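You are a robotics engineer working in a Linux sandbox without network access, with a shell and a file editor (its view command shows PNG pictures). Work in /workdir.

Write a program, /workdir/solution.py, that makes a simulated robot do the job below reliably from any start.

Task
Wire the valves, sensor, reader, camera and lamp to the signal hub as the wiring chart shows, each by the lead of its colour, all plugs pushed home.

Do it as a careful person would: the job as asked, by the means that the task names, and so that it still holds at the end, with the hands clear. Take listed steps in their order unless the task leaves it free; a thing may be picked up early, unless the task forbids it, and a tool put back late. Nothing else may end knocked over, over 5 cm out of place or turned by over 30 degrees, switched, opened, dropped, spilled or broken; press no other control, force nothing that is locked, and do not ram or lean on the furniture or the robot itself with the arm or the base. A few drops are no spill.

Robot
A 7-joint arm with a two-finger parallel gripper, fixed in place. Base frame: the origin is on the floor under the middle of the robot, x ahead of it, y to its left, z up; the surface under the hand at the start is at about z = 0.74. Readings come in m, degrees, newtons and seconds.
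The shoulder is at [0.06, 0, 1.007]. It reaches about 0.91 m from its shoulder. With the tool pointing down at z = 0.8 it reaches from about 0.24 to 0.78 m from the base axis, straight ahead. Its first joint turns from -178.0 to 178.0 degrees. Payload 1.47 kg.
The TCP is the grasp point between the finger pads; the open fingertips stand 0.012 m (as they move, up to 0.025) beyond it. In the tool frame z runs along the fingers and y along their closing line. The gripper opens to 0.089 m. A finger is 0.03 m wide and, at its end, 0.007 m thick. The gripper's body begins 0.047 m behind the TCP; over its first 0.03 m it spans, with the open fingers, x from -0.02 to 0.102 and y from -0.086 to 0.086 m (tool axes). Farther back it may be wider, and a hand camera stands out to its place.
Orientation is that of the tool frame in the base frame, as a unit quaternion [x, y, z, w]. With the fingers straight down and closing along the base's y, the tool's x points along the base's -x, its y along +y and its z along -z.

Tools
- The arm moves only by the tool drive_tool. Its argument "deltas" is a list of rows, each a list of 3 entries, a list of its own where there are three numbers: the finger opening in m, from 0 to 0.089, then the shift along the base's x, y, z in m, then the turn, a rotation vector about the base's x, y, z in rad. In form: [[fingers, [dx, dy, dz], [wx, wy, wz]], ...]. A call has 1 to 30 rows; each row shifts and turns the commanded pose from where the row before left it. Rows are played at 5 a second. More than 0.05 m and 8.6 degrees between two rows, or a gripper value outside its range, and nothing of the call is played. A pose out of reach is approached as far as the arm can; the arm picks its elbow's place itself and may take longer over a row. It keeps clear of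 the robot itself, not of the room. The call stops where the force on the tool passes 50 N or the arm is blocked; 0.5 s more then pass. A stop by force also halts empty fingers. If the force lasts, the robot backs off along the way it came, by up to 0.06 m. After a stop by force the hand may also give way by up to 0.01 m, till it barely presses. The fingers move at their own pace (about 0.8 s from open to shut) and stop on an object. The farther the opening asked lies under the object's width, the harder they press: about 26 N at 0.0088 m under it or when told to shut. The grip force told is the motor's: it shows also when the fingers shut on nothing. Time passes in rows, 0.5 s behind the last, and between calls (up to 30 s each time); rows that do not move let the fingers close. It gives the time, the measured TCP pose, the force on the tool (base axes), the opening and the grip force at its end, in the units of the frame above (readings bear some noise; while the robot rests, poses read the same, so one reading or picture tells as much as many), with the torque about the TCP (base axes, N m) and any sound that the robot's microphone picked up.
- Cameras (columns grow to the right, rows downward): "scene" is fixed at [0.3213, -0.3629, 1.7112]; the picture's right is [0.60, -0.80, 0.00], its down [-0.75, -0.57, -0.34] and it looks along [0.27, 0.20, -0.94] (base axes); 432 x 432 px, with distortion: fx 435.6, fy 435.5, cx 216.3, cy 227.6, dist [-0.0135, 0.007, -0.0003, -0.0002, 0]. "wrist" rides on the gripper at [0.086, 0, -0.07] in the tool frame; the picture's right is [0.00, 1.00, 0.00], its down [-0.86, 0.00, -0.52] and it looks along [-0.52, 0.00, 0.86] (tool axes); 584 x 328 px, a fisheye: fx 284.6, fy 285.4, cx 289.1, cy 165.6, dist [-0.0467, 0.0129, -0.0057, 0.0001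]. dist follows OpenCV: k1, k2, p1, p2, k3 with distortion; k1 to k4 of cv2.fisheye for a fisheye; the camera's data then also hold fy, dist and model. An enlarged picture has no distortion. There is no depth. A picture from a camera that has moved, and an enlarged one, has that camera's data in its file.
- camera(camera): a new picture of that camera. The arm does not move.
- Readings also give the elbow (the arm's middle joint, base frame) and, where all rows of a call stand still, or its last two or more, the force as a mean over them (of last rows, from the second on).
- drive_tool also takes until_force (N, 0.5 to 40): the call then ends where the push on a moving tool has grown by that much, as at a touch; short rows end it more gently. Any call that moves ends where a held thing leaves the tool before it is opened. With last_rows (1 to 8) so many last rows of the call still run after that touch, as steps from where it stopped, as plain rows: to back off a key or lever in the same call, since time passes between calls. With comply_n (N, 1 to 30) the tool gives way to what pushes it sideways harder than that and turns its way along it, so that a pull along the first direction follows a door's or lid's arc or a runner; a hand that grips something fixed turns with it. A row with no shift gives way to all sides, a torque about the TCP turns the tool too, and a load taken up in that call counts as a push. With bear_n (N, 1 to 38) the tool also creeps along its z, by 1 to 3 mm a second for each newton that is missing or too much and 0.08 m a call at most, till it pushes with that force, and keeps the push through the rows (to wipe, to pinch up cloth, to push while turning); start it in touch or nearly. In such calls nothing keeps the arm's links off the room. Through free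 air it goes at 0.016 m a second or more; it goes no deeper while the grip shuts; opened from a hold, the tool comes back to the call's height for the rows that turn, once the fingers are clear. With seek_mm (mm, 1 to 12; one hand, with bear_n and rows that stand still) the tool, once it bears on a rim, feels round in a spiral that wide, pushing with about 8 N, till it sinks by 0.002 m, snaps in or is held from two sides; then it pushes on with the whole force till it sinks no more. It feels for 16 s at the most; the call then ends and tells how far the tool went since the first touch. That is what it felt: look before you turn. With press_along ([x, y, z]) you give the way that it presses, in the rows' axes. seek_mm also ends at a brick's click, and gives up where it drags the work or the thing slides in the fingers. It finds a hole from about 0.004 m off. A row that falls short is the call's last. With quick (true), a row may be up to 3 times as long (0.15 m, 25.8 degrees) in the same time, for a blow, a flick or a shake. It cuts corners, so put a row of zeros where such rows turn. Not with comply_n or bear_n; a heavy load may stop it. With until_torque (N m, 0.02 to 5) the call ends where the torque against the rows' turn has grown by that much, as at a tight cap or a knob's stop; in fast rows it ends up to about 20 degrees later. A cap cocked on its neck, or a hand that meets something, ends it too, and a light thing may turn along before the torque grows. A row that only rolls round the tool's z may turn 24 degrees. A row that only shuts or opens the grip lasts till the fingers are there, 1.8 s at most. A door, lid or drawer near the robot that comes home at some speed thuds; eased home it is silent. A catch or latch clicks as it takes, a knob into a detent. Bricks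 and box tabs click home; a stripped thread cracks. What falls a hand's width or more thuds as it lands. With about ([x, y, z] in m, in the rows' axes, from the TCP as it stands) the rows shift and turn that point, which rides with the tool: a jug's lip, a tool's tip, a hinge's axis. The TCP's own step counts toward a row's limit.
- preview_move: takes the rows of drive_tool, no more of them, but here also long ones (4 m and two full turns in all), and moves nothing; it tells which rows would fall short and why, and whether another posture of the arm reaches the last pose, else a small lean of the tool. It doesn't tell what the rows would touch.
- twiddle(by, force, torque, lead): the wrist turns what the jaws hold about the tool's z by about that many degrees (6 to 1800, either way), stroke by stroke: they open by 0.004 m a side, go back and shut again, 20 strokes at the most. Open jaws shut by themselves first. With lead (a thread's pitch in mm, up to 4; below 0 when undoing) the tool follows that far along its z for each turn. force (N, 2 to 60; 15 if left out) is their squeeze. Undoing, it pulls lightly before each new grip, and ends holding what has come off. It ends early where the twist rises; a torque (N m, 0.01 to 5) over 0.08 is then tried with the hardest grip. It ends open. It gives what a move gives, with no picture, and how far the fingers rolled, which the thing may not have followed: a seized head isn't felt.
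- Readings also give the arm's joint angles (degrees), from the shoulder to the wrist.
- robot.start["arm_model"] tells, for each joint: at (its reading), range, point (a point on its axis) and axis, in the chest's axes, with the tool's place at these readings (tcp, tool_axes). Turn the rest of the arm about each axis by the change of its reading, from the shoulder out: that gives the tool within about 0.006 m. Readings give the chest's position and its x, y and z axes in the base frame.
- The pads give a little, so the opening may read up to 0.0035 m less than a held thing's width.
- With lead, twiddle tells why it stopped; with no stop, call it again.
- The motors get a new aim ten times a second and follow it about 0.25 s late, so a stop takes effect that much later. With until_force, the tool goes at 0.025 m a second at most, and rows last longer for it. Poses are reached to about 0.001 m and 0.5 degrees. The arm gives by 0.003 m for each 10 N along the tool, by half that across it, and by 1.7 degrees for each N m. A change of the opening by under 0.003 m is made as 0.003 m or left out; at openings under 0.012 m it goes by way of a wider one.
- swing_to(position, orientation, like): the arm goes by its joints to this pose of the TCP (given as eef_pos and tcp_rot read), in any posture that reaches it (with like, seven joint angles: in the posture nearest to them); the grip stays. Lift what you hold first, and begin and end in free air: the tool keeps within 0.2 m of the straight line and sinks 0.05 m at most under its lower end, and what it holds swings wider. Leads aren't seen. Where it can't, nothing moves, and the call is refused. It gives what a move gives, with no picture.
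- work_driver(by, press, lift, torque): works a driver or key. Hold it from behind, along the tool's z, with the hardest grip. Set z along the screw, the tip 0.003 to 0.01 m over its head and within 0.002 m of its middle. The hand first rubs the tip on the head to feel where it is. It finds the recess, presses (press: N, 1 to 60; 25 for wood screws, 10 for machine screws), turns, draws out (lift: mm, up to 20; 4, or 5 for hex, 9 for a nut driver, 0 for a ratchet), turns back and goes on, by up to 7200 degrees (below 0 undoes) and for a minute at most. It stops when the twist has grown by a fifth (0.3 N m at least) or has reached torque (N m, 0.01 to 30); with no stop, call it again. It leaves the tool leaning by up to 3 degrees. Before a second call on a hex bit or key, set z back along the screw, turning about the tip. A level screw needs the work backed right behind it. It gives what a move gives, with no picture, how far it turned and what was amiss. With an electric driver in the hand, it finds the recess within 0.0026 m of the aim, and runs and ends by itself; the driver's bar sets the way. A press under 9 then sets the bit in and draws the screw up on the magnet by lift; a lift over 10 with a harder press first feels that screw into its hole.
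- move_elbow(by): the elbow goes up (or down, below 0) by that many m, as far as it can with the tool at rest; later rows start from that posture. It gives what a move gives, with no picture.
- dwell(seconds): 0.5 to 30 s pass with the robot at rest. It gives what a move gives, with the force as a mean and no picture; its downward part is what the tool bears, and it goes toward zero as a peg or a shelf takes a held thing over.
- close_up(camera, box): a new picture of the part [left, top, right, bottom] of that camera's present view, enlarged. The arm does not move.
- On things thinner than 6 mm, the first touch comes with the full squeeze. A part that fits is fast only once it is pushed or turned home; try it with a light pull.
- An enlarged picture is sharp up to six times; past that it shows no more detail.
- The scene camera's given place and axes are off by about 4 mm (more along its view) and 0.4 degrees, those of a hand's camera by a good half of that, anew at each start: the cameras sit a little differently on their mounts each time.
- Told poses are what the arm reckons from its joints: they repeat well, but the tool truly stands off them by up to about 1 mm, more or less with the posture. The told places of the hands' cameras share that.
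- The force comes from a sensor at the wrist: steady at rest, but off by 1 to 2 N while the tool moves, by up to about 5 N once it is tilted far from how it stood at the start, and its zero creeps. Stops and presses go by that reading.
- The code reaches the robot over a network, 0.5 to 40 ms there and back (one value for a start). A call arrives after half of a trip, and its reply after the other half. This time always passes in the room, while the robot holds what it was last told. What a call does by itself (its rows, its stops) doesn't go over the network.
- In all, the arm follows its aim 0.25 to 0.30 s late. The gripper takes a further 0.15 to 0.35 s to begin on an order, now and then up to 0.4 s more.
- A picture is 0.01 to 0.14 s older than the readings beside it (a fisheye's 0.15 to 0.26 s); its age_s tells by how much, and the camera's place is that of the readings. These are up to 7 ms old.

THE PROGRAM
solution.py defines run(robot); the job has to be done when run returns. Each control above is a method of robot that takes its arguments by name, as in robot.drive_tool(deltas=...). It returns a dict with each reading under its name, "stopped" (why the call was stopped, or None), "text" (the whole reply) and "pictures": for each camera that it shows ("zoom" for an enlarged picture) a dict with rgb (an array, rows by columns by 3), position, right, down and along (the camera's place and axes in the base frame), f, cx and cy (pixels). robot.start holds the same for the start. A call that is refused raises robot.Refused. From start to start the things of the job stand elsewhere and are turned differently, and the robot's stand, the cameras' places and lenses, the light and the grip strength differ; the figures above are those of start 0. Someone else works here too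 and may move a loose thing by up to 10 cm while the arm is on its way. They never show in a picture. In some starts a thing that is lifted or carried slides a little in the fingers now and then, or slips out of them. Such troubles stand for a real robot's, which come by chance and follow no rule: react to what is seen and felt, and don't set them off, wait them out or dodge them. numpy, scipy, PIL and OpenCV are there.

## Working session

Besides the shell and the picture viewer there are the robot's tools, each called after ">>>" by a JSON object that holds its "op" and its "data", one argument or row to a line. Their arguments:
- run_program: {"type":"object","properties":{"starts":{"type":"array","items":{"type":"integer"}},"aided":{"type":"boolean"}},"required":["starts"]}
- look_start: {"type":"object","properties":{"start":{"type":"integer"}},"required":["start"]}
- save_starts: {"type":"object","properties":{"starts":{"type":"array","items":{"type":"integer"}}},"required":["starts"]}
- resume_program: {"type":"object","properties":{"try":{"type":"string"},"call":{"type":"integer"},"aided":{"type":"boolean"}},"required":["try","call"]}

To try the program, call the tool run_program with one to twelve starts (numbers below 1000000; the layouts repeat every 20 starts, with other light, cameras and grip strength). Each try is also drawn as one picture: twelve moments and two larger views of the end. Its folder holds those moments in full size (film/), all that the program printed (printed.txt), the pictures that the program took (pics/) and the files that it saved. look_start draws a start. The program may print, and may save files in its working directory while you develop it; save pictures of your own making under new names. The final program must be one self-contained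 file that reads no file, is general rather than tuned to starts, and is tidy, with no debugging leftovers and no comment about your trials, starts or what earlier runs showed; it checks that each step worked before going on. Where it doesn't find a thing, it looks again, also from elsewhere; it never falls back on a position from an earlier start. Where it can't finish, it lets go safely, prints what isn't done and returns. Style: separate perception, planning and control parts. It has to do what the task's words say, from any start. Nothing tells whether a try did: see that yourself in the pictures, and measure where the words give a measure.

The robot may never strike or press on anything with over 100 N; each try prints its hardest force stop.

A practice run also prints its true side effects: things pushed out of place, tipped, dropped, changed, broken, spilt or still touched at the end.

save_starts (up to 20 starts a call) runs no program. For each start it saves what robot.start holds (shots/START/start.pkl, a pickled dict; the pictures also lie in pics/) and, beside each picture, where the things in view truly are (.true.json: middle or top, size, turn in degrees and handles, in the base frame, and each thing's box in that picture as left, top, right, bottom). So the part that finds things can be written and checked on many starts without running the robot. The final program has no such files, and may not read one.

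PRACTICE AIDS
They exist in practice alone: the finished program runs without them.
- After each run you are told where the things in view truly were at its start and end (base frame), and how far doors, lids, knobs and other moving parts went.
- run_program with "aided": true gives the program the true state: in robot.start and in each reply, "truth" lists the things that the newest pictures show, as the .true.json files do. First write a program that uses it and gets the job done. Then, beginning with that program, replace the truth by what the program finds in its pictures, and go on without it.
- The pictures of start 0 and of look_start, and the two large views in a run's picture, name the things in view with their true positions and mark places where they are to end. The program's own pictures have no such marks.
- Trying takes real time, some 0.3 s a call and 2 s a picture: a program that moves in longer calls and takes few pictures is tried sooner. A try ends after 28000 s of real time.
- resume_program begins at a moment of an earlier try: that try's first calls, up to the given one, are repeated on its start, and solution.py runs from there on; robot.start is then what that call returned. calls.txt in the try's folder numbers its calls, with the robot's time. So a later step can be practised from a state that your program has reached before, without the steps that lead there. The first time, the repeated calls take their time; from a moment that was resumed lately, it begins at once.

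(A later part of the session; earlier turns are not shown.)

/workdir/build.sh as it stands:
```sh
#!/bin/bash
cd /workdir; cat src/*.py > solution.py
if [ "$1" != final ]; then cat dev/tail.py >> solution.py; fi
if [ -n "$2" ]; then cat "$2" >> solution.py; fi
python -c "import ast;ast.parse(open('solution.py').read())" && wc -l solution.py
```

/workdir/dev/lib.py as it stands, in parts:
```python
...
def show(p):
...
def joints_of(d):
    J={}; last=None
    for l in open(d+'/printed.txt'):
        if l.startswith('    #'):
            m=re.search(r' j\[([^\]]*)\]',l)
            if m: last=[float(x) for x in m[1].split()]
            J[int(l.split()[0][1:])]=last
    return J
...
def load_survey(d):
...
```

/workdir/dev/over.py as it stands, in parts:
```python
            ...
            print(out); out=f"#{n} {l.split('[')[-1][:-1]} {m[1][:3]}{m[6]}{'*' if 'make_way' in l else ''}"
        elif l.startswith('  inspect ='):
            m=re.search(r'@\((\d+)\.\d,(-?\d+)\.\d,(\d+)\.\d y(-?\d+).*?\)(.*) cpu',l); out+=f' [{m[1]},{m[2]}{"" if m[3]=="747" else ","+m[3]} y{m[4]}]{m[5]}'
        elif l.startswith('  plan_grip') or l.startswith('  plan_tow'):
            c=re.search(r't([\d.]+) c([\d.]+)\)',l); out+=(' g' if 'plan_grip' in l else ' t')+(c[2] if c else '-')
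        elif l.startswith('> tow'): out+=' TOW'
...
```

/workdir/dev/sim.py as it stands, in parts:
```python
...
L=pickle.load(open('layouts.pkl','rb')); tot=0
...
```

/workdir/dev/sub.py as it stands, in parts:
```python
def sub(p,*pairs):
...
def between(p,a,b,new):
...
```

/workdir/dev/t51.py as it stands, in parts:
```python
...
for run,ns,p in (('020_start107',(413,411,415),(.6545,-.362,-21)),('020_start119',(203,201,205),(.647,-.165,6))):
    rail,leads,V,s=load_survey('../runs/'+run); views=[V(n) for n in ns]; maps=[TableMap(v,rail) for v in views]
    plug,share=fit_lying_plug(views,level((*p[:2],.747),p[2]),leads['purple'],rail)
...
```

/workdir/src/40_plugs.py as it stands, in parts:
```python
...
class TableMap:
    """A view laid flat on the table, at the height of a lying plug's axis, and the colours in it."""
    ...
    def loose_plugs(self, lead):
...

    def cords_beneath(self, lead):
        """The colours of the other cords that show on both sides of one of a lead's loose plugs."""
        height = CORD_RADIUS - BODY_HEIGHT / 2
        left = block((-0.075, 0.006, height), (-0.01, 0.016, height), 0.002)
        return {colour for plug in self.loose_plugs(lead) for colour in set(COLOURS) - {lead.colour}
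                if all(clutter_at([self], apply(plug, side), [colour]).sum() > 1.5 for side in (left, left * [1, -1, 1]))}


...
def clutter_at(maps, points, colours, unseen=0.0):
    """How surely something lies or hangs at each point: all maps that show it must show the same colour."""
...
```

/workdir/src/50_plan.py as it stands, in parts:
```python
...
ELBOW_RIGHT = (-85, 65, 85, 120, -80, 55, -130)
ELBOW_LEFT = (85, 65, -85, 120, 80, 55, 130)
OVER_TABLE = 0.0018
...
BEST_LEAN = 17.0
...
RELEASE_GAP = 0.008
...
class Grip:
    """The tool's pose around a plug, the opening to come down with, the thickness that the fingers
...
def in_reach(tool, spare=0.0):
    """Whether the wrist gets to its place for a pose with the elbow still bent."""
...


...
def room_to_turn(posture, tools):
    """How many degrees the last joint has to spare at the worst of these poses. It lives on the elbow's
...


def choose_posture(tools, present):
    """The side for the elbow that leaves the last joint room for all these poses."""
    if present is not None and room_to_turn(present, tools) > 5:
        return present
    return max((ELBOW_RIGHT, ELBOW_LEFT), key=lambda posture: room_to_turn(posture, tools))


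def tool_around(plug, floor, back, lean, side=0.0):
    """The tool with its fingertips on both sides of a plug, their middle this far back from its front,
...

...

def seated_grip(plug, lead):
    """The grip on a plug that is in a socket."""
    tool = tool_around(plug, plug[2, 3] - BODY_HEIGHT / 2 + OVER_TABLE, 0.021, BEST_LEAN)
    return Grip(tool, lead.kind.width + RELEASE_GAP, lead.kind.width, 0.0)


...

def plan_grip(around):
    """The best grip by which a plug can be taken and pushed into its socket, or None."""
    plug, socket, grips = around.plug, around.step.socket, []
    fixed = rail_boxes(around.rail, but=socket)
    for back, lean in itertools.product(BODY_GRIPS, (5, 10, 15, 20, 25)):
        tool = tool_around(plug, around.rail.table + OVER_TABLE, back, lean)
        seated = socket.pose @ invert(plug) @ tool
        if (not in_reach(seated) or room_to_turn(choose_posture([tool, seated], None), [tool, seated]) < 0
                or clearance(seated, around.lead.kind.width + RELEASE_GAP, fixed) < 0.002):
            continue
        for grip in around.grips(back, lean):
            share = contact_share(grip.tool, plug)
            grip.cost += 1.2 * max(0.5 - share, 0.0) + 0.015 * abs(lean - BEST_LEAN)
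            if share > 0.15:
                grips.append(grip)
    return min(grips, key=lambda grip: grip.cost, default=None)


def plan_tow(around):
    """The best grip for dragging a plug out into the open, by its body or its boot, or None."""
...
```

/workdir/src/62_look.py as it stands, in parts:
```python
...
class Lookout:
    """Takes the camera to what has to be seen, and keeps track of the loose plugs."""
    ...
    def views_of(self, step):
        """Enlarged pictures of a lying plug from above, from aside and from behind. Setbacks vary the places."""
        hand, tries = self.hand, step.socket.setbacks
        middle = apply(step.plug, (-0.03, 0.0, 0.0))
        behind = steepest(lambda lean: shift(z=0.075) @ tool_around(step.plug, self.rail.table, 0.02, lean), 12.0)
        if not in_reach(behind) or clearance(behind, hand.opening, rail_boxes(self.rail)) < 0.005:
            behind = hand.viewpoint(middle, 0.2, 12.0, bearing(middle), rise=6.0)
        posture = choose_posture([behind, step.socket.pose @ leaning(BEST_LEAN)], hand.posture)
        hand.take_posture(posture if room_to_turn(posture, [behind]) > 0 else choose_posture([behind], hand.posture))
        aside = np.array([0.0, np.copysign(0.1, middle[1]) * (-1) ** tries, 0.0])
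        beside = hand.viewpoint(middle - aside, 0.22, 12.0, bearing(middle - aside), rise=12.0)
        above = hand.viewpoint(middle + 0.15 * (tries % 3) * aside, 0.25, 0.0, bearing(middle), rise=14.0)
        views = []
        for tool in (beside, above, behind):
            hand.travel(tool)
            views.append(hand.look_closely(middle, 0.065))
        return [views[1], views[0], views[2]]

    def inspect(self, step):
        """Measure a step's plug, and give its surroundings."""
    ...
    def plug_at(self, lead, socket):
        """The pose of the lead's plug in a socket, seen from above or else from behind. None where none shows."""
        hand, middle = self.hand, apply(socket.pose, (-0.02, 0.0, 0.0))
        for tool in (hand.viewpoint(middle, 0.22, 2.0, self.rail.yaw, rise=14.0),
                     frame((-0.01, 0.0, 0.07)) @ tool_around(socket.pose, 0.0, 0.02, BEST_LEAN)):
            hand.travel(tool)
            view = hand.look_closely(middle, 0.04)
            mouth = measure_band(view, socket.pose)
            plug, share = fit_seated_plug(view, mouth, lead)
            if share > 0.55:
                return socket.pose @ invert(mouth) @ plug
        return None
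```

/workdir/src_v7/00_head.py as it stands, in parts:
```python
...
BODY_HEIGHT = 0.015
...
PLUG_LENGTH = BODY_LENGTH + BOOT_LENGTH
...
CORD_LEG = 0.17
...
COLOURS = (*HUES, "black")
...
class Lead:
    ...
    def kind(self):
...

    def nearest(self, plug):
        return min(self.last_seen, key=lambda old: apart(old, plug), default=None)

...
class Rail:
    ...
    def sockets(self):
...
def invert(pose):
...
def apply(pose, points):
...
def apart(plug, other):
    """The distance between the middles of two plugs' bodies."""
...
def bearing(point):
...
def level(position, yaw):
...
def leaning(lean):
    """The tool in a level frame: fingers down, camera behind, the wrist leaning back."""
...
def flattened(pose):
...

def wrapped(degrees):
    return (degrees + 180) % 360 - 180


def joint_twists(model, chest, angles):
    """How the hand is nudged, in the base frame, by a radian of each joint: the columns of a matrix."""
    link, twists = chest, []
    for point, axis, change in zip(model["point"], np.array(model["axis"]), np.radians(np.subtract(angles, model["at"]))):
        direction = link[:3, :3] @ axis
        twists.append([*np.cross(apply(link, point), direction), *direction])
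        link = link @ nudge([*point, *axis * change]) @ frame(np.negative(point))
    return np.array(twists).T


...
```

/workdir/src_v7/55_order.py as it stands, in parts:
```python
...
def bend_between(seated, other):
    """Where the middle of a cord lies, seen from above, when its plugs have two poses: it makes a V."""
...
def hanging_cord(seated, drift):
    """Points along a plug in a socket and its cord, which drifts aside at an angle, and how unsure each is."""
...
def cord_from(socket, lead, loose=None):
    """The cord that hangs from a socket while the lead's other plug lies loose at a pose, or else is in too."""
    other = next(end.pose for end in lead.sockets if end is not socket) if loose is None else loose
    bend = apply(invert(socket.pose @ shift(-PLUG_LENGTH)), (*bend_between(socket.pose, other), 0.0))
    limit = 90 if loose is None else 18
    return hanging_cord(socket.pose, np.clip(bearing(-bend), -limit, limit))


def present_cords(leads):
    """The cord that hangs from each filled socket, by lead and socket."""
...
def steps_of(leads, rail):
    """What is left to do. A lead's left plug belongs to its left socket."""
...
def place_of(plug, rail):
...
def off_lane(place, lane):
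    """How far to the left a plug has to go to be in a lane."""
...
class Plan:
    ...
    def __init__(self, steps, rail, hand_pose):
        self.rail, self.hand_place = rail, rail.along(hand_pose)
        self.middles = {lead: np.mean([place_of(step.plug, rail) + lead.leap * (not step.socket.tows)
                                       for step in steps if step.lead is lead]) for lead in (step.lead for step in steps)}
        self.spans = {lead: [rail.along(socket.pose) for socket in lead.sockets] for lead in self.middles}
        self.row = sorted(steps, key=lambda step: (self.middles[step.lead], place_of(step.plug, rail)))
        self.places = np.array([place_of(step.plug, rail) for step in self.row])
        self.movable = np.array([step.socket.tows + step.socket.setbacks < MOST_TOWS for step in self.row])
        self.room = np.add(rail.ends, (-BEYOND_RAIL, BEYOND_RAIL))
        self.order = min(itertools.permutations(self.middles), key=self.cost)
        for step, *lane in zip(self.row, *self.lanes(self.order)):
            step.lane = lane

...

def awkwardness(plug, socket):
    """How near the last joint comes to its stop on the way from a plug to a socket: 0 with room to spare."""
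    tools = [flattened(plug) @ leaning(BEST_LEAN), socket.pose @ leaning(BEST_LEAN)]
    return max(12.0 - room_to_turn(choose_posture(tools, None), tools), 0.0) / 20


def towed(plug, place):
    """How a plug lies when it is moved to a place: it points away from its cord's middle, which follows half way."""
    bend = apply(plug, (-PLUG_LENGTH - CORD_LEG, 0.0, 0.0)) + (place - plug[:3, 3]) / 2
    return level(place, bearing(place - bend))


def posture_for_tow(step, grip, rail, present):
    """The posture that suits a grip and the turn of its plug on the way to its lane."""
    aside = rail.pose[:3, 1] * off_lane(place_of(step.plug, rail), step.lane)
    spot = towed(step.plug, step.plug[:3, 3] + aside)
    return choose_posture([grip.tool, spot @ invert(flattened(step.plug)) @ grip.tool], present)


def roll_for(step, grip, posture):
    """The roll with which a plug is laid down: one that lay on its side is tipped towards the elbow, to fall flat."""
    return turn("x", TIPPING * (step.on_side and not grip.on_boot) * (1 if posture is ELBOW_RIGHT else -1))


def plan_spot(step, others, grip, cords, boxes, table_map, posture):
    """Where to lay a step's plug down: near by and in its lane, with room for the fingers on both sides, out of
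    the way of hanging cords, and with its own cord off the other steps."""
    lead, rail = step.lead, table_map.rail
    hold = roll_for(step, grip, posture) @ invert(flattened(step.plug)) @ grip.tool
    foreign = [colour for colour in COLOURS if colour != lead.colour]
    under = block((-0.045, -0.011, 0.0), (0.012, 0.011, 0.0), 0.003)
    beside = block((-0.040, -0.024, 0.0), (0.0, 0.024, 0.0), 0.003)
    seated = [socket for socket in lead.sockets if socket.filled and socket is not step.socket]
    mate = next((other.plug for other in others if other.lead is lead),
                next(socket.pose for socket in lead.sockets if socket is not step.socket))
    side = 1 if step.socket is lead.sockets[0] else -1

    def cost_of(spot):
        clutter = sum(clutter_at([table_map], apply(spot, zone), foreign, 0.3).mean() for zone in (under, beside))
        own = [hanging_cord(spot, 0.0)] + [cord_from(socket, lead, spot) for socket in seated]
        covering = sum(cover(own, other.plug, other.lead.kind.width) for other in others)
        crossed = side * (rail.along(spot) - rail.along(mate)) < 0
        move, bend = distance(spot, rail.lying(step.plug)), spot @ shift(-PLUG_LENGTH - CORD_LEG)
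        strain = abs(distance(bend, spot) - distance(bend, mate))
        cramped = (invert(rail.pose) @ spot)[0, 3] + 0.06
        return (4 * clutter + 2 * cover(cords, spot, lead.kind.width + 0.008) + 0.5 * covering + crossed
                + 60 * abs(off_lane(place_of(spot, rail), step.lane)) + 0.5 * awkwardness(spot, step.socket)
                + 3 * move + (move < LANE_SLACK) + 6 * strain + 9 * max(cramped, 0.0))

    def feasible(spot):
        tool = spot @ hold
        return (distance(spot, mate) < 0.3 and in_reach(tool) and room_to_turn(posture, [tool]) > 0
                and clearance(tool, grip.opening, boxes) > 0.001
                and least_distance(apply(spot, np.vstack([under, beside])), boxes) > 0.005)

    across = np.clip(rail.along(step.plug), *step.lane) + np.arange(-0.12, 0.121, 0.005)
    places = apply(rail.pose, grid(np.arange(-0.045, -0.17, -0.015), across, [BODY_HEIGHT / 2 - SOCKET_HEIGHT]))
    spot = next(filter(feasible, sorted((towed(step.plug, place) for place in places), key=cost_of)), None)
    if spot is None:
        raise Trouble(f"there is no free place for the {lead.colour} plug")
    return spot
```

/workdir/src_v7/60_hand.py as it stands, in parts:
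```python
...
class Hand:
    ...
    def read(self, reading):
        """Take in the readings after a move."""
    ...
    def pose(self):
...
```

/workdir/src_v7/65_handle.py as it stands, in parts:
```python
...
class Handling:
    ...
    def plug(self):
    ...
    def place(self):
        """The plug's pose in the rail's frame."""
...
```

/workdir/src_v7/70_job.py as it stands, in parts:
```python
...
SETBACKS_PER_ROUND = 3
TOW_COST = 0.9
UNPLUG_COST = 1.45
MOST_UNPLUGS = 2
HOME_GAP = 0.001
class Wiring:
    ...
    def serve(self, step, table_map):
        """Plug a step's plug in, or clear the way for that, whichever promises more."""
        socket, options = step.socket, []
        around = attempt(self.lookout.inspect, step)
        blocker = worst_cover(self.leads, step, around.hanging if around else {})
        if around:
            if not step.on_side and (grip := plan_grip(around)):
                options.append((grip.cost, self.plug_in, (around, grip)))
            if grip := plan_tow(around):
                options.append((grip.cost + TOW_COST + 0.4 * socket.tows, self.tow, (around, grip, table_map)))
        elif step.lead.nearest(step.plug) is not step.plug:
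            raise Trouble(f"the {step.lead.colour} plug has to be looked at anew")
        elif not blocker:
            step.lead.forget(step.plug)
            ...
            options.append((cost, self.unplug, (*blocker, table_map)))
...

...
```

```bash
cd /workdir/dev && python - <<'E'
from sub import *
sub('00_head.py','''def wrapped(degrees):
    return (degrees + 180) % 360 - 180


''','')
sub('50_plan.py','''def seated_grip(plug, lead):
    """The grip on a plug that is in a socket."""
    tool = tool_around(plug, plug[2, 3] - BODY_HEIGHT / 2 + OVER_TABLE, 0.021, BEST_LEAN)
    return Grip(tool, lead.kind.width + RELEASE_GAP, lead.kind.width, 0.0)
''','''def usual_hold(plug):
    """The tool around a plug that has nothing near it."""
    return tool_around(plug, plug[2, 3] - BODY_HEIGHT / 2 + OVER_TABLE, 0.021, BEST_LEAN)


def seated_grip(plug, lead):
    """The grip on a plug that is in a socket."""
    return Grip(usual_hold(plug), lead.kind.width + RELEASE_GAP, lead.kind.width, 0.0)
''','''def choose_posture(tools, present):
    """The side for the elbow that leaves the last joint room for all these poses."""
    if present is not None and room_to_turn(present, tools) > 5:
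        return present
    return max((ELBOW_RIGHT, ELBOW_LEFT), key=lambda posture: room_to_turn(posture, tools))
''','''def best_room(tools):
    return max(room_to_turn(posture, tools) for posture in (ELBOW_RIGHT, ELBOW_LEFT))


def choose_posture(tools, present):
    """The side for the elbow that leaves the last joint room for all these poses."""
    if present is not None and room_to_turn(present, tools) > 3:
        return present
    return max((ELBOW_RIGHT, ELBOW_LEFT), key=lambda posture: room_to_turn(posture, tools))
''','''        if (not in_reach(seated) or room_to_turn(choose_posture([tool, seated], None), [tool, seated]) < 0
''','''        if (not in_reach(seated) or best_room([tool, seated]) < 0
''')
sub('62_look.py','step.socket.pose @ leaning(BEST_LEAN)]','usual_hold(step.socket.pose)]','tool_around(socket.pose, 0.0, 0.02, BEST_LEAN)):','usual_hold(socket.pose)):')
between('55_order.py','def awkwardness','def roll_for','''def awkwardness(plug, socket):
    """How near the last joint comes to its stop on the way from a plug to a socket: 0 with room to spare."""
    return np.interp(best_room([usual_hold(plug), usual_hold(socket.pose)]), (-60.0, 4.0, 14.0), (8.0, 0.25, 0.0))


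def towed(step, place):
    """How a step's plug lies when it is moved to a place: it points away from its cord's middle.
    That follows half way, unless the other plug is in and holds it."""
    bend = apply(step.plug, (-PLUG_LENGTH - CORD_LEG, 0.0, 0.0)) + (place - step.plug[:3, 3]) / 2
    spot = level(place, bearing(place - bend))
    other = step.lead.other_end(step.socket)
    return level(place, bearing(place[:2] - bend_between(other.pose, spot))) if other.filled else spot


def posture_for_tow(step, grip, rail, present):
    """The posture that suits a grip and the turn of its plug on the way to its lane."""
    aside = rail.pose[:3, 1] * off_lane(place_of(step.plug, rail), step.lane)
    spot = towed(step, step.plug[:3, 3] + aside)
    return choose_posture([grip.tool, spot @ invert(flattened(step.plug)) @ grip.tool], present)


''')
sub('55_order.py','''    other = next(end.pose for end in lead.sockets if end is not socket) if loose is None else loose
''','''    other = lead.other_end(socket).pose if loose is None else loose
''','''    seated = [socket for socket in lead.sockets if socket.filled and socket is not step.socket]
    mate = next((other.plug for other in others if other.lead is lead),
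                next(socket.pose for socket in lead.sockets if socket is not step.socket))
''','''    far_end = lead.other_end(step.socket)
    mate = next((other.plug for other in others if other.lead is lead), far_end.pose)
''','''        own = [hanging_cord(spot, 0.0)] + [cord_from(socket, lead, spot) for socket in seated]
''','''        own = [hanging_cord(spot, 0.0)] + ([cord_from(far_end, lead, spot)] if far_end.filled else [])
''','0.5 * awkwardness(spot','awkwardness(spot','towed(step.plug, place) for','towed(step, place) for')
sub('00_head.py','''    def nearest(self, plug):''','''    def other_end(self, socket):
        return self.sockets[socket is self.sockets[0]]

    def nearest(self, plug):''')
sub('70_job.py','''            if grip := plan_tow(around):
''','''            if socket.tows < TOWS_IN_ALL and (grip := plan_tow(around)):
''','''TOW_COST = 0.9
''','''TOW_COST = 0.9
TOWS_IN_ALL = 10
''')
E
grep -n "sockets = \|Lead(" ../src/*.py; sed -i 's/^KIND=/def wrapped(d): return (d+180)%360-180\nKIND=/' sim.py
cat > t52.py <<'E'
# replay inspections of recorded runs
from lib import *
class H:
    opening=.03
for d in sorted(sum((glob.glob('../runs/'+a) for a in sys.argv[1:]),[])):
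    rail,leads,V,s=load_survey(d); lines=open(d+'/printed.txt').read().split('\n'); print(d)
    state=None; plan=None; seen=0
    for i,l in enumerate(lines):
        if l.startswith('  STATE'): state=eval(l[l.index('['):])
        if l.startswith('  PLAN'): plan=l
        m=re.match(r'  fit_lying_plug\[\[pic(\d+), pic(\d+), pic(\d+)\], \(([-\d.]+),([-\d.]+),[\d.]+ y([-\d.]+)\S* .*?\), (\w+)',l)
        if not m: continue
        old=[x for x in lines[i:i+6] if x.startswith(('  inspect =','  plan_grip'))]
        if len(old)<2 or not ('hang' in old[0] or m[7] in ('green','blue')): continue
        if 'None' in old[1]:
            seen+=1
            if seen>2: continue
        for c,f in state:
            leads[c].last_seen=[]
            for so,ff in zip(leads[c].sockets,f): so.filled=ff!='0'
        for c,so,x,y,yw in re.findall(r'(\w\w\w)(D|H\d)\((\d+),(-?\d+),(-?\d+)\)',plan):
            next(L for L in leads.values() if L.colour[:3]==c).last_seen.append(level((int(x)/1e3,int(y)/1e3,rail.table+.0075),int(yw)))
        lead=leads[m[7]]; g=level((float(m[4])/1e3,float(m[5])/1e3,rail.table+.0075),float(m[6]))
        step=min((st for st in steps_of(list(leads.values()),rail) if st.lead is lead),key=lambda st:apart(st.plug,g))
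        lo=Lookout(None,rail,list(leads.values())); lo.views_of=lambda st:[V(int(m[k])) for k in (1,2,3)]
        a=lo.inspect(step); gr=plan_grip(a); oc=re.search(r'c([\d.]+)\)',old[1])
        print(m[1],old[0][12:].split(' cpu')[0][:70],oc[1] if oc else None,'->',{k:round(float(v),1) for k,v in a.hanging.items() if v>.1},gr and f'{gr.cost:.2f} room {best_room([gr.tool,step.socket.pose@invert(a.plug)@gr.tool]):.1f}',end=' ')
        if not gr:
            t=plan_tow(a); po=posture_for_tow(step,t,rail,None); t0=time.time()
            sp=plan_spot(step,[],t,list(present_cords(list(leads.values())).values()),a.boxes,TableMap(V(int(m[1])),rail),po); print(show(sp),round(best_room([usual_hold(sp),usual_hold(step.socket.pose)]),1),f'{time.time()-t0:.1f}s',end='')
        print()
E
(python t52.py '020_start107' '020_start11*' '020_start120' > o1.txt 2>&1 &) ; python t52.py '020_start13*' '020_start123' '020_start129' > o2.txt 2>&1; sleep 5; cat o1.txt o2.txt
```

```text
../src/30_chart.py:96:        leads.append(Lead(colour, sorted([device, port], key=lambda socket: -rail.along(socket.pose))))
../src/62_look.py:40:    sockets = [Socket(face @ shift(y=place), kind) for place, kind in zip(places, kinds)]
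../runs/020_start107
292 blue@(640.7,192.4,746.6 y59.3 p0.0 r0.0) hang-red1.0 0.22 -> {'red': 1.0} 0.22 room 37.5 
324 blue@(579.0,218.1,746.6 y74.8 p0.0 r0.0) 0.35 -> {} 0.37 room 24.3 
413 purple@(654.5,-362.0,746.6 y-21.0 p0.0 r0.0) hang-purple1.0 1.31 -> {} 0.38 room 42.4 
439 purple@(660.5,-404.3,746.6 y-19.0 p0.0 r0.0) hang-purple0.3 0.78 -> {} 0.41 room 47.8 
465 green@(662.3,-479.8,746.6 y-47.6 p0.0 r0.0) 0.17 -> {} 0.17 room 10.9 
494 green@(604.8,-498.8,746.6 y-68.0 p0.0 r0.0) None -> {} None (634.0,-458.8,746.6 y-55.7 p0.0 r0.0) 5.8 2.4s
510 green@(607.5,-490.2,746.6 y-69.4 p0.0 r0.0) None -> {} None (634.0,-455.1,746.6 y-55.3 p0.0 r0.0) 6.4 2.9s
625 green@(648.2,-488.9,746.6 y-62.9 p0.0 r0.0) 0.76 -> {} None (649.0,-458.9,746.6 y-52.2 p0.0 r0.0) 7.6 3.2s
644 green@(647.7,-486.9,748.6 y-61.5 p2.5 r2.0) 1.02 -> {} None (649.0,-456.9,746.6 y-51.9 p0.0 r0.0) 7.9 2.8s
663 green@(648.6,-487.2,746.7 y-60.8 p6.2 r2.0) 1.33 -> {} None (649.0,-457.2,746.6 y-51.9 p0.0 r0.0) 7.9 2.8s
../runs/020_start113
133 blue@(677.8,211.5,746.7 y4.9 p0.0 r0.0) hang-yellow0.1 0.34 -> {} 0.34 room 43.0 
163 blue@(691.3,274.0,746.7 y13.3 p0.0 r0.0) 0.34 -> {} 0.34 room 46.2 
279 purple@(626.0,-130.0,746.7 y19.7 p0.0 r0.0) hang-purple0.1 0.47 -> {} 0.31 room 44.0 
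365 green@(640.1,-266.1,746.7 y-14.1 p0.0 r0.0) 0.17 -> {} 0.17 room 40.3 
394 green@(622.1,-316.2,746.7 y-53.9 p0.0 r0.0) 0.34 -> {} 0.34 room 5.1 
../runs/020_start119
203 purple@(647.5,-165.4,747.2 y6.8 p0.0 r0.0) hang-purple0.3 0.96 -> {} 0.54 room 57.1 
232 purple@(642.3,-109.9,747.2 y22.5 p0.0 r0.0) hang-purple0.2 0.54 -> {} 0.36 room 44.4 
314 green@(632.3,-274.4,747.2 y-3.1 p0.0 r0.0) 0.18 -> {} 0.17 room 40.7 
343 green@(616.9,-295.4,747.2 y-45.8 p0.0 r0.0) 0.42 -> {} 0.34 room 14.8 
425 blue@(588.6,339.0,747.2 y7.5 p0.0 r0.0) 0.17 -> {} 0.17 room 45.2 
454 blue@(554.2,338.0,747.2 y73.6 p0.0 r0.0) 0.36 -> {} 0.34 room 4.9 
../runs/020_start120
216 green@(661.0,-361.1,747.1 y15.0 p0.0 r0.0) 0.17 -> {} 0.17 room 49.0 
243 green@(659.7,-396.5,747.1 y-43.2 p0.0 r0.0) 0.34 -> {} 0.34 room 17.6 
377 blue@(650.2,242.4,747.1 y16.9 p0.0 r0.0) 0.17 -> {} 0.17 room 35.5 
404 blue@(620.3,239.7,747.1 y56.8 p0.0 r0.0) 0.34 -> {} 0.34 room 18.0 
../runs/020_start123
129 purple@(681.5,-168.6,746.9 y-9.9 p0.0 r0.0) hang-purple0.5 hang-black0 0.99 -> {'black': 0.4} 0.35 room 36.9 
233 green@(653.9,-312.2,746.9 y-6.0 p0.0 r0.0) 0.17 -> {} 0.17 room 45.2 
259 green@(645.0,-366.6,746.9 y-49.8 p0.0 r0.0) 0.34 -> {} 0.34 room 10.2 
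397 blue@(650.1,289.5,746.9 y16.5 p0.0 r0.0) 0.17 -> {} 0.17 room 40.4 
423 blue@(621.3,284.7,746.9 y55.1 p0.0 r0.0) 0.34 -> {} 0.34 room 11.7 
../runs/020_start129
175 purple@(608.9,-292.2,747.0 y-12.7 p0.0 r0.0) hang-purple0.3 0.86 -> {} 0.39 room 58.3 
282 green@(637.3,-356.8,747.0 y20.5 p0.0 r0.0) 0.17 -> {} 0.17 room 49.0 
308 green@(635.8,-389.2,747.0 y-39.1 p0.0 r0.0) 0.34 -> {} 0.34 room 26.2 
420 blue@(627.0,253.8,747.0 y65.1 p0.0 r0.0) 0.17 -> {} 0.17 room 34.6 
447 blue@(562.7,261.3,747.0 y78.5 p0.0 r0.0) 0.34 -> {} 0.34 room 17.9 
../runs/020_start130
136 purple@(662.9,-264.0,746.9 y-11.4 p0.0 r0.0) hang-purple0.4 1.01 -> {} 0.46 room 51.5 
152 purple@(650.1,-263.9,746.9 y-11.9 p0.0 r0.0) hang-purple0.2 0.64 -> {} 0.40 room 52.4 
178 purple@(674.3,-209.8,746.9 y10.8 p0.0 r0.0) hang-purple0.2 0.50 -> {} 0.31 room 51.4 
260 green@(635.1,-373.2,746.9 y-15.9 p0.0 r0.0) 0.23 -> {} 0.17 room 48.9 
286 green@(609.8,-405.7,746.9 y-51.5 p0.0 r0.0) 0.36 -> {} 0.34 room 14.4 
425 blue@(650.1,235.4,746.9 y-13.1 p0.0 r0.0) 0.17 -> {} 0.17 room 35.5 
453 blue@(630.2,240.6,746.9 y54.7 p0.0 r0.0) 0.46 -> {} 0.34 room 18.0 
../runs/020_start134
162 purple@(679.1,-230.0,747.1 y-3.6 p0.0 r0.0) hang-purple0.4 hang-black0 1.08 -> {'black': 0.4} 0.42 room 56.8 
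190 purple@(679.4,-177.1,747.1 y5.1 p0.0 r0.0) hang-purple0.3 0.72 -> {} 0.31 room 48.3 
270 green@(588.4,-323.5,747.1 y-22.2 p0.0 r0.0) 0.18 -> {} 0.17 room 45.2 
299 green@(560.8,-351.3,747.1 y-67.2 p0.0 r0.0) None -> {} None (618.1,-336.4,747.1 y-57.4 p0.0 r0.0) 2.7 2.4s
315 green@(588.3,-355.9,747.1 y-65.5 p0.0 r0.0) None -> {} None (633.1,-346.0,747.1 y-54.5 p0.0 r0.0) 5.0 2.4s
../runs/020_start138
131 purple@(647.4,-339.8,747.9 y-1.1 p0.0 r0.0) hang-purple0.2 0.65 -> {} 0.42 room 59.7 
236 green@(591.2,-413.5,747.9 y16.4 p0.0 r0.0) 0.17 -> {} 0.17 room 52.0 
263 green@(584.3,-436.7,747.9 y-53.7 p0.0 r0.0) 0.34 -> {} 0.34 room 16.0 
396 blue@(651.7,191.3,747.9 y13.1 p0.0 r0.0) 0.17 -> {} 0.17 room 31.4 
425 blue@(623.4,188.3,747.9 y56.1 p0.0 r0.0) 0.34 -> {} 0.34 room 24.1 
```

```bash
cd /workdir/dev && python - <<'E'
from sub import *
sub('55_order.py','(-60.0, 4.0, 14.0), (8.0, 0.25, 0.0))','(-60.0, 8.0, 16.0), (12.0, 0.2, 0.0))')
E
(python t52.py '020_start107' '020_start134' 2>&1 | grep None > o1.txt &) ; python sim.py 0 | cut -c1-330; cat o1.txt
```

```text
0 r0.0  bD(-20,121>60,379,24) bH(-27,129>60,334,9) rD(37,119>60,257,-1) rH(18,102>75,217,-15) pD pH kD kH gH gD yD yH rH rD bH bD
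2 r0.0  bD(-39,128>90,379,45) bH(-37,134>60,339,28) rD(39,95>90,261,4) rH(48,102>90,215,-9) gD(-16,-12>60,-317,0) gH(-14,-21>60,-273,1) pD pH kD kH gH gD yD yH rH rD bH bD
4 r0.0  bD(4,100>105,379,23) bH(9,106>90,334,10) rD(-16,91>75,259,28) rH(-10,89>60,214,13) gD(2,-41>60,-317,3) gH(9,-50>60,-274,7) pD pH kD kH gH gD yD yH rH rD bH bD
6 r0.0  bD(29,94>90,377,13) bH(34,114>75,335,5) rD(28,87>60,256,-17) rH(25,103>75,213,-21) kH(-14,25>60,-17,8) kD(-18,34>60,-60,5) pH pD kD kH gH gD yD yH rH rD bH bD
8 r0.0  bD(4,91>90,378,29) bH(13,93>60,331,19) rD(39,106>60,259,-9) rH(36,82>75,217,-16) gD(-13,-47>60,-319,-11) gH(-12,-53>60,-273,1) pD pH kD kH gH gD yD yH rH rD bH bD
10 r0.0  bD(20,79>60,379,-13) bH(27,80>75,333,-24) rD(-4,81>60,260,6) rH(1,88>60,214,-4) yD yH pD pH kD kH gH gD rH rD bH bD
12 r0.0  bD(-25,102>60,378,8) bH(-20,109>60,333,-4) rD(17,94>75,256,18) rH(25,106>60,216,7) gD(15,-97>105,-319,-11) gH(30,-103>105,-273,3) pD pH kD kH gH gD yD yH rH rD bH bD
14 r0.0  bD(-5,57>105,377,30) bH(4,63>75,335,22) rD(17,86>105,258,14) rH(14,97>105,217,3) kH(2,16>75,-16,5) kD(-1,24>75,-60,4) gD(-16,-44>135,-319,-27) gH(-12,-44>120,-274,-13) pD pH kD kH gH gD<0.7> yD yH rH rD bH bD
16 r0.0  bD(65,106>75,377,-5) bH(70,111>90,332,-21) rD(-3,84>60,260,-14) rH(5,85>75,214,-24) gD(36,-38>90,-319,28) gH(38,-39>120,-277,35) pD pH kD kH gH gD yD yH rH rD bH bD
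18 r0.0  bD(-16,89>60,378,10) bH(-14,95>60,332,-1) rD(10,63>75,258,12) rH(6,74>75,216,5) gD(25,-32>60,-317,19) gH(32,-38>75,-274,24) pD pH kD kH gH gD yD yH rH rD bH bD
tows 58 15.262149572372437
494 green@(604.8,-498.8,746.6 y-68.0 p0.0 r0.0) None -> {} None (634.0,-448.8,746.6 y-54.6 p0.0 r0.0) 7.5 2.8s
510 green@(607.5,-490.2,746.6 y-69.4 p0.0 r0.0) None -> {} None (649.0,-450.1,746.6 y-51.0 p0.0 r0.0) 9.2 2.8s
625 green@(648.2,-488.9,746.6 y-62.9 p0.0 r0.0) 0.76 -> {} None (649.0,-453.9,746.6 y-51.5 p0.0 r0.0) 8.5 2.1s
644 green@(647.7,-486.9,748.6 y-61.5 p2.5 r2.0) 1.02 -> {} None (649.0,-451.9,746.6 y-51.2 p0.0 r0.0) 8.9 2.8s
663 green@(648.6,-487.2,746.7 y-60.8 p6.2 r2.0) 1.33 -> {} None (649.0,-452.2,746.6 y-51.3 p0.0 r0.0) 8.8 2.5s
299 green@(560.8,-351.3,747.1 y-67.2 p0.0 r0.0) None -> {} None (618.1,-336.4,747.1 y-57.4 p0.0 r0.0) 2.7 2.1s
315 green@(588.3,-355.9,747.1 y-65.5 p0.0 r0.0) None -> {} None (633.1,-336.0,747.1 y-53.4 p0.0 r0.0) 5.9 2.2s
```

```bash
cd /workdir/dev && python sim.py 1 | cut -c1-330; cd .. && ./build.sh dev && python -c "import solution" && awk 'length>120{print FILENAME": "FNR": "length}' src/*.py
```

```text
1 r0.0  bD(-13,87>60,378,27) bH(-28,91>60,332,16) rD(5,65>105,256,19) rH(10,75>90,214,11) kD(-14,14>75,-61,-7) gD(20,-46>90,-319,10) gH(20,-49>105,-272,17) pD pH kD kH gH gD yD yH rH rD bH bD
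3 r0.0  bD(-23,104>60,376,17) bH(-26,111>60,330,4) rD(26,94>105,260,5) rH(33,100>105,214,-7) gD(0,-15>60,-321,-20) gH(-16,-21>60,-277,-19) pD pH kD kH gH gD yD yH rH rD bH bD
5 r0.0  bD(-21,68>60,376,18) bH(-28,78>60,334,9) rD(-3,92>60,258,-7) rH(1,95>75,212,-18) kH(-15,12>60,-19,15) kD(-27,19>60,-62,14) gD(21,-27>75,-326,15) gH(24,-24>90,-273,20) pD pH kD kH gH gD yD yH rH rD bH bD
7 r0.0  bD(22,112>75,379,25) bH(7,115>60,334,10) yD(-23,-19>60,24,6) kH(-36,-16>90,-63,1) gD(-4,-31>60,-340,-31) gH(-9,-35>45,-298,-22) pD(-18,-46>60,-253,-10) pH(-21,-56>60,-210,-5) rD rH bH bD yD yH kD kH pH pD gH gD
9 r0.0  bD(25,93>90,379,23) bH(9,100>75,333,13) rD(36,102>60,258,-7) rH(40,85>75,213,-22) gD(-5,-14>60,-317,19) gH(-2,-18>75,-273,20) pD pH kD kH gH gD yD yH rH rD bH bD
11 r0.0  bD(-44,85>165,379,48) bH(-22,80>120,332,35) rD(-23,89>60,257,17) rH(-28,99>60,216,5) gD(4,-32>75,-321,-3) gH(5,-37>75,-273,1) pD pH kD kH gH gD yD yH rH rD bH bD<0.7>
13 r0.2  rD(47,160>75,344,19) rH(47,171>75,301,-1) gH(11,-16>60,-273,-16) pD pH kD kH gH gD yD yH bH[0.22] bD rH rD
15 r0.0  bD(20,69>75,377,12) bH(17,80>75,336,3) rD(-31,89>90,261,41) rH(-27,99>60,224,32) gD(-0,-20>105,-318,-14) gH(5,-28>90,-274,-12) pH pD kD kH gH gD yD yH rH rD bH bD
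17 r0.0  bD(-6,76>60,379,25) bH(-20,80>60,332,15) rD(-2,79>60,259,10) rH(-1,85>60,213,-1) kH(2,16>60,-17,-8) kD(10,25>60,-61,-9) pD pH kD kH gH gD yD yH rH rD bH bD
19 r0.0  bD(4,106>150,380,20) bH(13,114>135,335,7) rD(-23,71>60,258,-7) rH(-8,79>60,216,-14) kD(-18,17>90,-61,-9) gD(17,-31>75,-321,-2) gH(19,-35>75,-273,2) pD pH kD kH gH gD yD yH rH rD bH bD<0.8>
tows 63 23.813896656036377
2165 solution.py
src/00_head.py: 262: 122
src/40_plugs.py: 154: 122
src/55_order.py: 98: 122
```

```bash
cd /workdir/dev && python - <<'E'
from sub import *
sub('00_head.py','''    for point, axis, change in zip(model["point"], np.array(model["axis"]), np.radians(np.subtract(angles, model["at"]))):
''','''    changes = np.radians(np.subtract(angles, model["at"]))
    for point, axis, change in zip(model["point"], np.array(model["axis"]), changes):
''')
sub('40_plugs.py','''        return {colour for plug in self.loose_plugs(lead) for colour in set(COLOURS) - {lead.colour}
                if all(clutter_at([self], apply(plug, side), [colour]).sum() > 1.5 for side in (left, left * [1, -1, 1]))}
''','''        sides = (left, left * [1, -1, 1])
        return {colour for plug in self.loose_plugs(lead) for colour in set(COLOURS) - {lead.colour}
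                if all(clutter_at([self], apply(plug, side), [colour]).sum() > 1.5 for side in sides)}
''')
sub('55_order.py','''        self.middles = {lead: np.mean([place_of(step.plug, rail) + lead.leap * (not step.socket.tows)
                                       for step in steps if step.lead is lead]) for lead in (step.lead for step in steps)}
''','''        bound_for = {step: place_of(step.plug, rail) + step.lead.leap * (not step.socket.tows) for step in steps}
        self.middles = {step.lead: np.mean([bound_for[end] for end in steps if end.lead is step.lead])
                        for step in steps}
''')
E
python sim.py 1 | cut -c1-130 | sed -n 7p; cd .. && ./build.sh dev && python -c "import solution" && awk 'length>120{print FILENAME": "FNR": "length}' src/*.py
```

```text
13 r0.2  rD(47,160>75,344,19) rH(47,171>75,301,-1) gH(11,-16>60,-273,-16) pD pH kD kH gH gD yD yH bH[0.22] bD rH rD
2168 solution.py
```

>>> {"op": "run_program", "data": {
  "starts": [107,134,131,139,114,127,133,122,125,128,132,136],
  "aided": true
}}

```text
start 107: the program ran to its end; ended at 1044 s after 558 calls; force stops 0; side effects: none; picture: runs/021_start107/film.png
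truly, at the start (base frame, m): red lead middle [0.48, 0.033, 0.744]; red plug middle [0.598, 0.018, 0.747], turned -107.0 degrees; red plug middle [0.579, -0.029, 0.747], turned -110.0 degrees; blue lead middle [0.5, 0.084, 0.744]; blue plug middle [0.596, 0.14, 0.747], turned -77.0 degrees; blue plug middle [0.626, 0.093, 0.747], turned -78.0 degrees; yellow lead middle [0.543, -0.129, 0.743]; yellow plug middle [0.656, -0.087, 0.747], turned -82.0 degrees; yellow plug middle [0.664, -0.139, 0.747], turned -82.0 degrees; black lead middle [0.525, -0.208, 0.743]; black plug middle [0.639, -0.177, 0.747], turned -87.0 degrees; black plug middle [0.641, -0.229, 0.747], turned -87.0 degrees; green lead middle [0.543, -0.367, 0.744]; green plug middle [0.657, -0.394, 0.747], turned -112.0 degrees; green plug middle [0.638, -0.44, 0.747], turned -117.0 degrees; purple lead middle [0.538, -0.305, 0.744]
truly, at the end (base frame, m): red lead middle [0.614, 0.016, 0.765]; red plug middle [0.693, 0.152, 0.78], turned -89.0 degrees; red plug middle [0.693, -0.084, 0.78], turned -91.0 degrees; blue lead middle [0.598, 0.035, 0.769]; blue plug middle [0.693, 0.108, 0.78], turned -90.0 degrees; blue plug middle [0.693, -0.044, 0.78], turned -91.0 degrees; yellow lead middle [0.585, -0.045, 0.758]; yellow plug middle [0.695, 0.033, 0.78], turned -90.0 degrees; yellow plug middle [0.695, -0.125, 0.78], turned -90.0 degrees; black lead middle [0.584, -0.24, 0.76]; black plug middle [0.693, -0.165, 0.78], turned -89.0 degrees; black plug middle [0.693, -0.315, 0.78], turned -91.0 degrees; green lead middle [0.597, -0.327, 0.764]; green plug middle [0.693, -0.205, 0.78], turned -89.0 degrees; green plug middle [0.693, -0.451, 0.78], turned -90.0 degrees; purple lead middle [0.583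, -0.312, 0.761]
55, (709.8,106.9,779.9 y-0.2 p0.0 r0.0), blue] = [(709.7,105.8,780.1 y-0.5 p0.9 r0.3), 0.9491] cpu0.3
  plug_at = (709.7,105.8,780.9 y-0.5 p0.9 r0.3) cpu0.4
  examine = (709.7,105.8,780.9 y-0.5 p0.9 r0.3) cpu0.4
  check = True cpu0.4
> check [red, D] [2058s]
> examine [red, D] [2058s]
> plug_at [red, D] [2058s]
    #556 drive_tool 4 {} 1.7s t=1041.3 (705.2,151.4,921.1 y-0.2 p-2.2 r0.0) F[-0.01 -0.24  0.27] o23.1 j[ 50  72 -90  64  75  96 166] 
    #557 close_up 0 {'box': [236, 43, 338, 145]} 2.0s TRUE (693,152,780 y1 t90) (693,-84,780 y-1 t90)
  fit_seated_plug[pic557, (709.9,151.1,780.4 y-0.2 p0.0 r0.0), red] = [(709.8,149.7,780.5 y1.1 p0.9 r0.3), 0.9097] cpu0.3
  plug_at = (709.8,149.7,780.9 y1.1 p0.9 r0.3) cpu0.4
  examine = (709.8,149.7,780.9 y1.1 p0.9 r0.3) cpu0.4
  check = True cpu0.4
  audit = True cpu4.9
All plugs are home.
    #558 drive_tool 10 {} 2.2s t=1044.5 (440.4,0.8,1029.3 y0.5 p-20.0 r0.0) F[ 0.  -0.1  0.4] o23.1 j[  97   75 -131  138   64   91  129] 
                                                                                                                                                                                                                                                                                                                                                                                                                                                                                                                                                                                                                                                                                                                                                                                                                                                                                                                                                                                                                                                                                                                                                                                                                                                                                                                                                                                                                                                        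                                                                                                    
END 2065 s real

start 134: the program ran to its end; ended at 1059 s after 542 calls; force stops 0; side effects: none; picture: runs/021_start134/film.png
truly, at the start (base frame, m): red lead middle [0.457, 0.093, 0.743]; red plug middle [0.571, 0.125, 0.747], turned -87.0 degrees; red plug middle [0.574, 0.073, 0.747], turned -87.0 degrees; blue lead middle [0.497, 0.203, 0.743]; blue plug middle [0.594, 0.272, 0.747], turned -67.0 degrees; blue plug middle [0.614, 0.224, 0.747], turned -67.0 degrees; yellow lead middle [0.534, 0.032, 0.743]; yellow plug middle [0.651, 0.067, 0.747], turned -88.0 degrees; yellow plug middle [0.652, 0.015, 0.747], turned -88.0 degrees; black lead middle [0.502, -0.112, 0.743]; black plug middle [0.616, -0.081, 0.747], turned -87.0 degrees; black plug middle [0.618, -0.133, 0.747], turned -87.0 degrees; green lead middle [0.468, -0.277, 0.743]; green plug middle [0.585, -0.282, 0.747], turned -103.0 degrees; green plug middle [0.575, -0.327, 0.747], turned -111.0 degrees; purple lead middle [0.548, -0.204, 0.743]
truly, at the end (base frame, m): red lead middle [0.597, 0.133, 0.763]; red plug middle [0.693, 0.252, 0.78], turned -90.0 degrees; red plug middle [0.693, 0.015, 0.78], turned -90.0 degrees; blue lead middle [0.584, 0.13, 0.762]; blue plug middle [0.693, 0.208, 0.781], turned -90.0 degrees; blue plug middle [0.693, 0.055, 0.78], turned -90.0 degrees; yellow lead middle [0.585, 0.052, 0.76]; yellow plug middle [0.695, 0.133, 0.78], turned -90.0 degrees; yellow plug middle [0.695, -0.025, 0.78], turned -90.0 degrees; black lead middle [0.583, -0.14, 0.761]; black plug middle [0.693, -0.065, 0.78], turned -89.0 degrees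; black plug middle [0.693, -0.215, 0.78], turned -91.0 degrees; green lead middle [0.597, -0.226, 0.766]; green plug middle [0.693, -0.105, 0.78], turned -90.0 degrees; green plug middle [0.693, -0.351, 0.78], turned -90.0 degrees; purple lead middle [0.583, -0.214, 0.76]
,207.6,782.1 y-0.0 p0.0 r0.0), blue] = [(708.9,206.8,781.9 y-0.2 p-0.1 r0.3), 0.9316] cpu0.3
  plug_at = (708.9,206.8,779.2 y-0.2 p-0.1 r0.3) cpu0.4
  examine = (708.9,206.8,779.2 y-0.2 p-0.1 r0.3) cpu0.4
  check = True cpu0.4
> check [red, D] [2025s]
> examine [red, D] [2025s]
> plug_at [red, D] [2025s]
    #540 drive_tool 4 {} 1.5s t=1055.6 (699.6,251.9,921.0 y-0.0 p-3.8 r0.2) F[ 0.6   0.87 -0.13] o22.8 j[  -7   61   64   56  -54   85 -138] 
    #541 close_up 0 {'box': [234, 46, 334, 146]} 1.8s TRUE (693,252,780 y0 t89) (693,15,780 y0 t89)
  fit_seated_plug[pic541, (708.6,251.6,780.4 y-0.0 p0.0 r0.0), red] = [(708.7,251.4,780.5 y0.3 p1.1 r0.3), 0.8627] cpu0.2
  plug_at = (708.7,251.4,779.5 y0.3 p1.1 r0.3) cpu0.3
  examine = (708.7,251.4,779.5 y0.3 p1.1 r0.3) cpu0.3
  check = True cpu0.3
  audit = True cpu5.1
All plugs are home.
    #542 drive_tool 11 {} 4.1s t=1058.8 (439.6,-1.0,1029.2 y0.2 p-20.1 r-0.0) F[ 0.4  0.6 -0.1] o22.8 j[-108   64  132  140  -56   78 -136] 
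                                                                                                                                                                                                                                                                                                                                                                                                                                                                                                                                                                                                                                                                                                                                                                                                                                                                                                                                                                                                                                                                                                                                                                                                                                                                                                                                                                                                                                                                                                                                                            
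END 2033 s real

start 131: the program ran to its end; ended at 1100 s after 558 calls; force stops 0; side effects: none; picture: runs/021_start131/film.png
truly, at the start (base frame, m): red lead middle [0.544, 0.142, 0.745]; red plug middle [0.656, 0.174, 0.747], turned -85.0 degrees; red plug middle [0.661, 0.123, 0.747], turned -86.0 degrees; blue lead middle [0.493, 0.208, 0.744]; blue plug middle [0.575, 0.298, 0.747], turned -54.0 degrees; blue plug middle [0.596, 0.257, 0.747], turned -52.0 degrees; yellow lead middle [0.5, 0.052, 0.743]; yellow plug middle [0.616, 0.085, 0.747], turned -87.0 degrees; yellow plug middle [0.619, 0.033, 0.747], turned -87.0 degrees; black lead middle [0.485, -0.047, 0.743]; black plug middle [0.598, -0.011, 0.747], turned -85.0 degrees; black plug middle [0.602, -0.063, 0.747], turned -85.0 degrees; green lead middle [0.498, -0.264, 0.743]; green plug middle [0.613, -0.235, 0.747], turned -89.0 degrees; green plug middle [0.614, -0.287, 0.747], turned -89.0 degrees; purple lead middle [0.538, -0.177, 0.743]
truly, at the end (base frame, m): red lead middle [0.596, 0.184, 0.762]; red plug middle [0.693, 0.302, 0.78], turned -90.0 degrees; red plug middle [0.693, 0.065, 0.78], turned -90.0 degrees; blue lead middle [0.603, 0.175, 0.768]; blue plug middle [0.693, 0.105, 0.78], turned -90.0 degrees; blue plug middle [0.693, 0.258, 0.78], turned -90.0 degrees; yellow lead middle [0.585, 0.102, 0.76]; yellow plug middle [0.695, 0.183, 0.78], turned -90.0 degrees; yellow plug middle [0.695, 0.025, 0.78], turned -90.0 degrees; black lead middle [0.584, -0.093, 0.761]; black plug middle [0.693, -0.015, 0.78], turned -89.0 degrees; black plug middle [0.693, -0.165, 0.78], turned -90.0 degrees; green lead middle [0.598, -0.172, 0.764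]; green plug middle [0.693, -0.055, 0.78], turned -90.0 degrees; green plug middle [0.693, -0.3, 0.78], turned -91.0 degrees; purple lead middle [0.584, -0.174, 0.762]
55, (709.5,258.1,780.0 y0.0 p0.0 r0.0), blue] = [(709.7,257.3,780.0 y0.2 p0.3 r0.3), 0.9665] cpu0.3
  plug_at = (709.7,257.3,779.3 y0.2 p0.3 r0.3) cpu0.4
  examine = (709.7,257.3,779.3 y0.2 p0.3 r0.3) cpu0.4
  check = True cpu0.4
> check [red, D] [2115s]
> examine [red, D] [2115s]
> plug_at [red, D] [2115s]
    #556 drive_tool 4 {} 1.6s t=1097.1 (691.2,302.6,921.9 y0.3 p-8.3 r0.1) F[ 0.51  0.4  -0.19] o22.8 j[  -3   59   63   59  -56   80 -133] 
    #557 close_up 0 {'box': [239, 44, 341, 146]} 2.1s TRUE (693,302,780 y0 t90) (693,65,780 y0 t90)
  fit_seated_plug[pic557, (709.5,302.1,780.7 y0.0 p0.0 r0.0), red] = [(709.7,301.6,780.7 y0.5 p0.6 r0.1), 0.8497] cpu0.3
  plug_at = (709.7,301.6,779.3 y0.5 p0.6 r0.1) cpu0.3
  examine = (709.7,301.6,779.3 y0.5 p0.6 r0.1) cpu0.3
  check = True cpu0.3
  audit = True cpu4.9
All plugs are home.
    #558 drive_tool 12 {} 2.6s t=1100.5 (440.0,0.8,1030.6 y-0.0 p-20.3 r0.2) F[ 0.  -0.3  0.1] o22.8 j[-108   64  132  140  -56   78 -136] 
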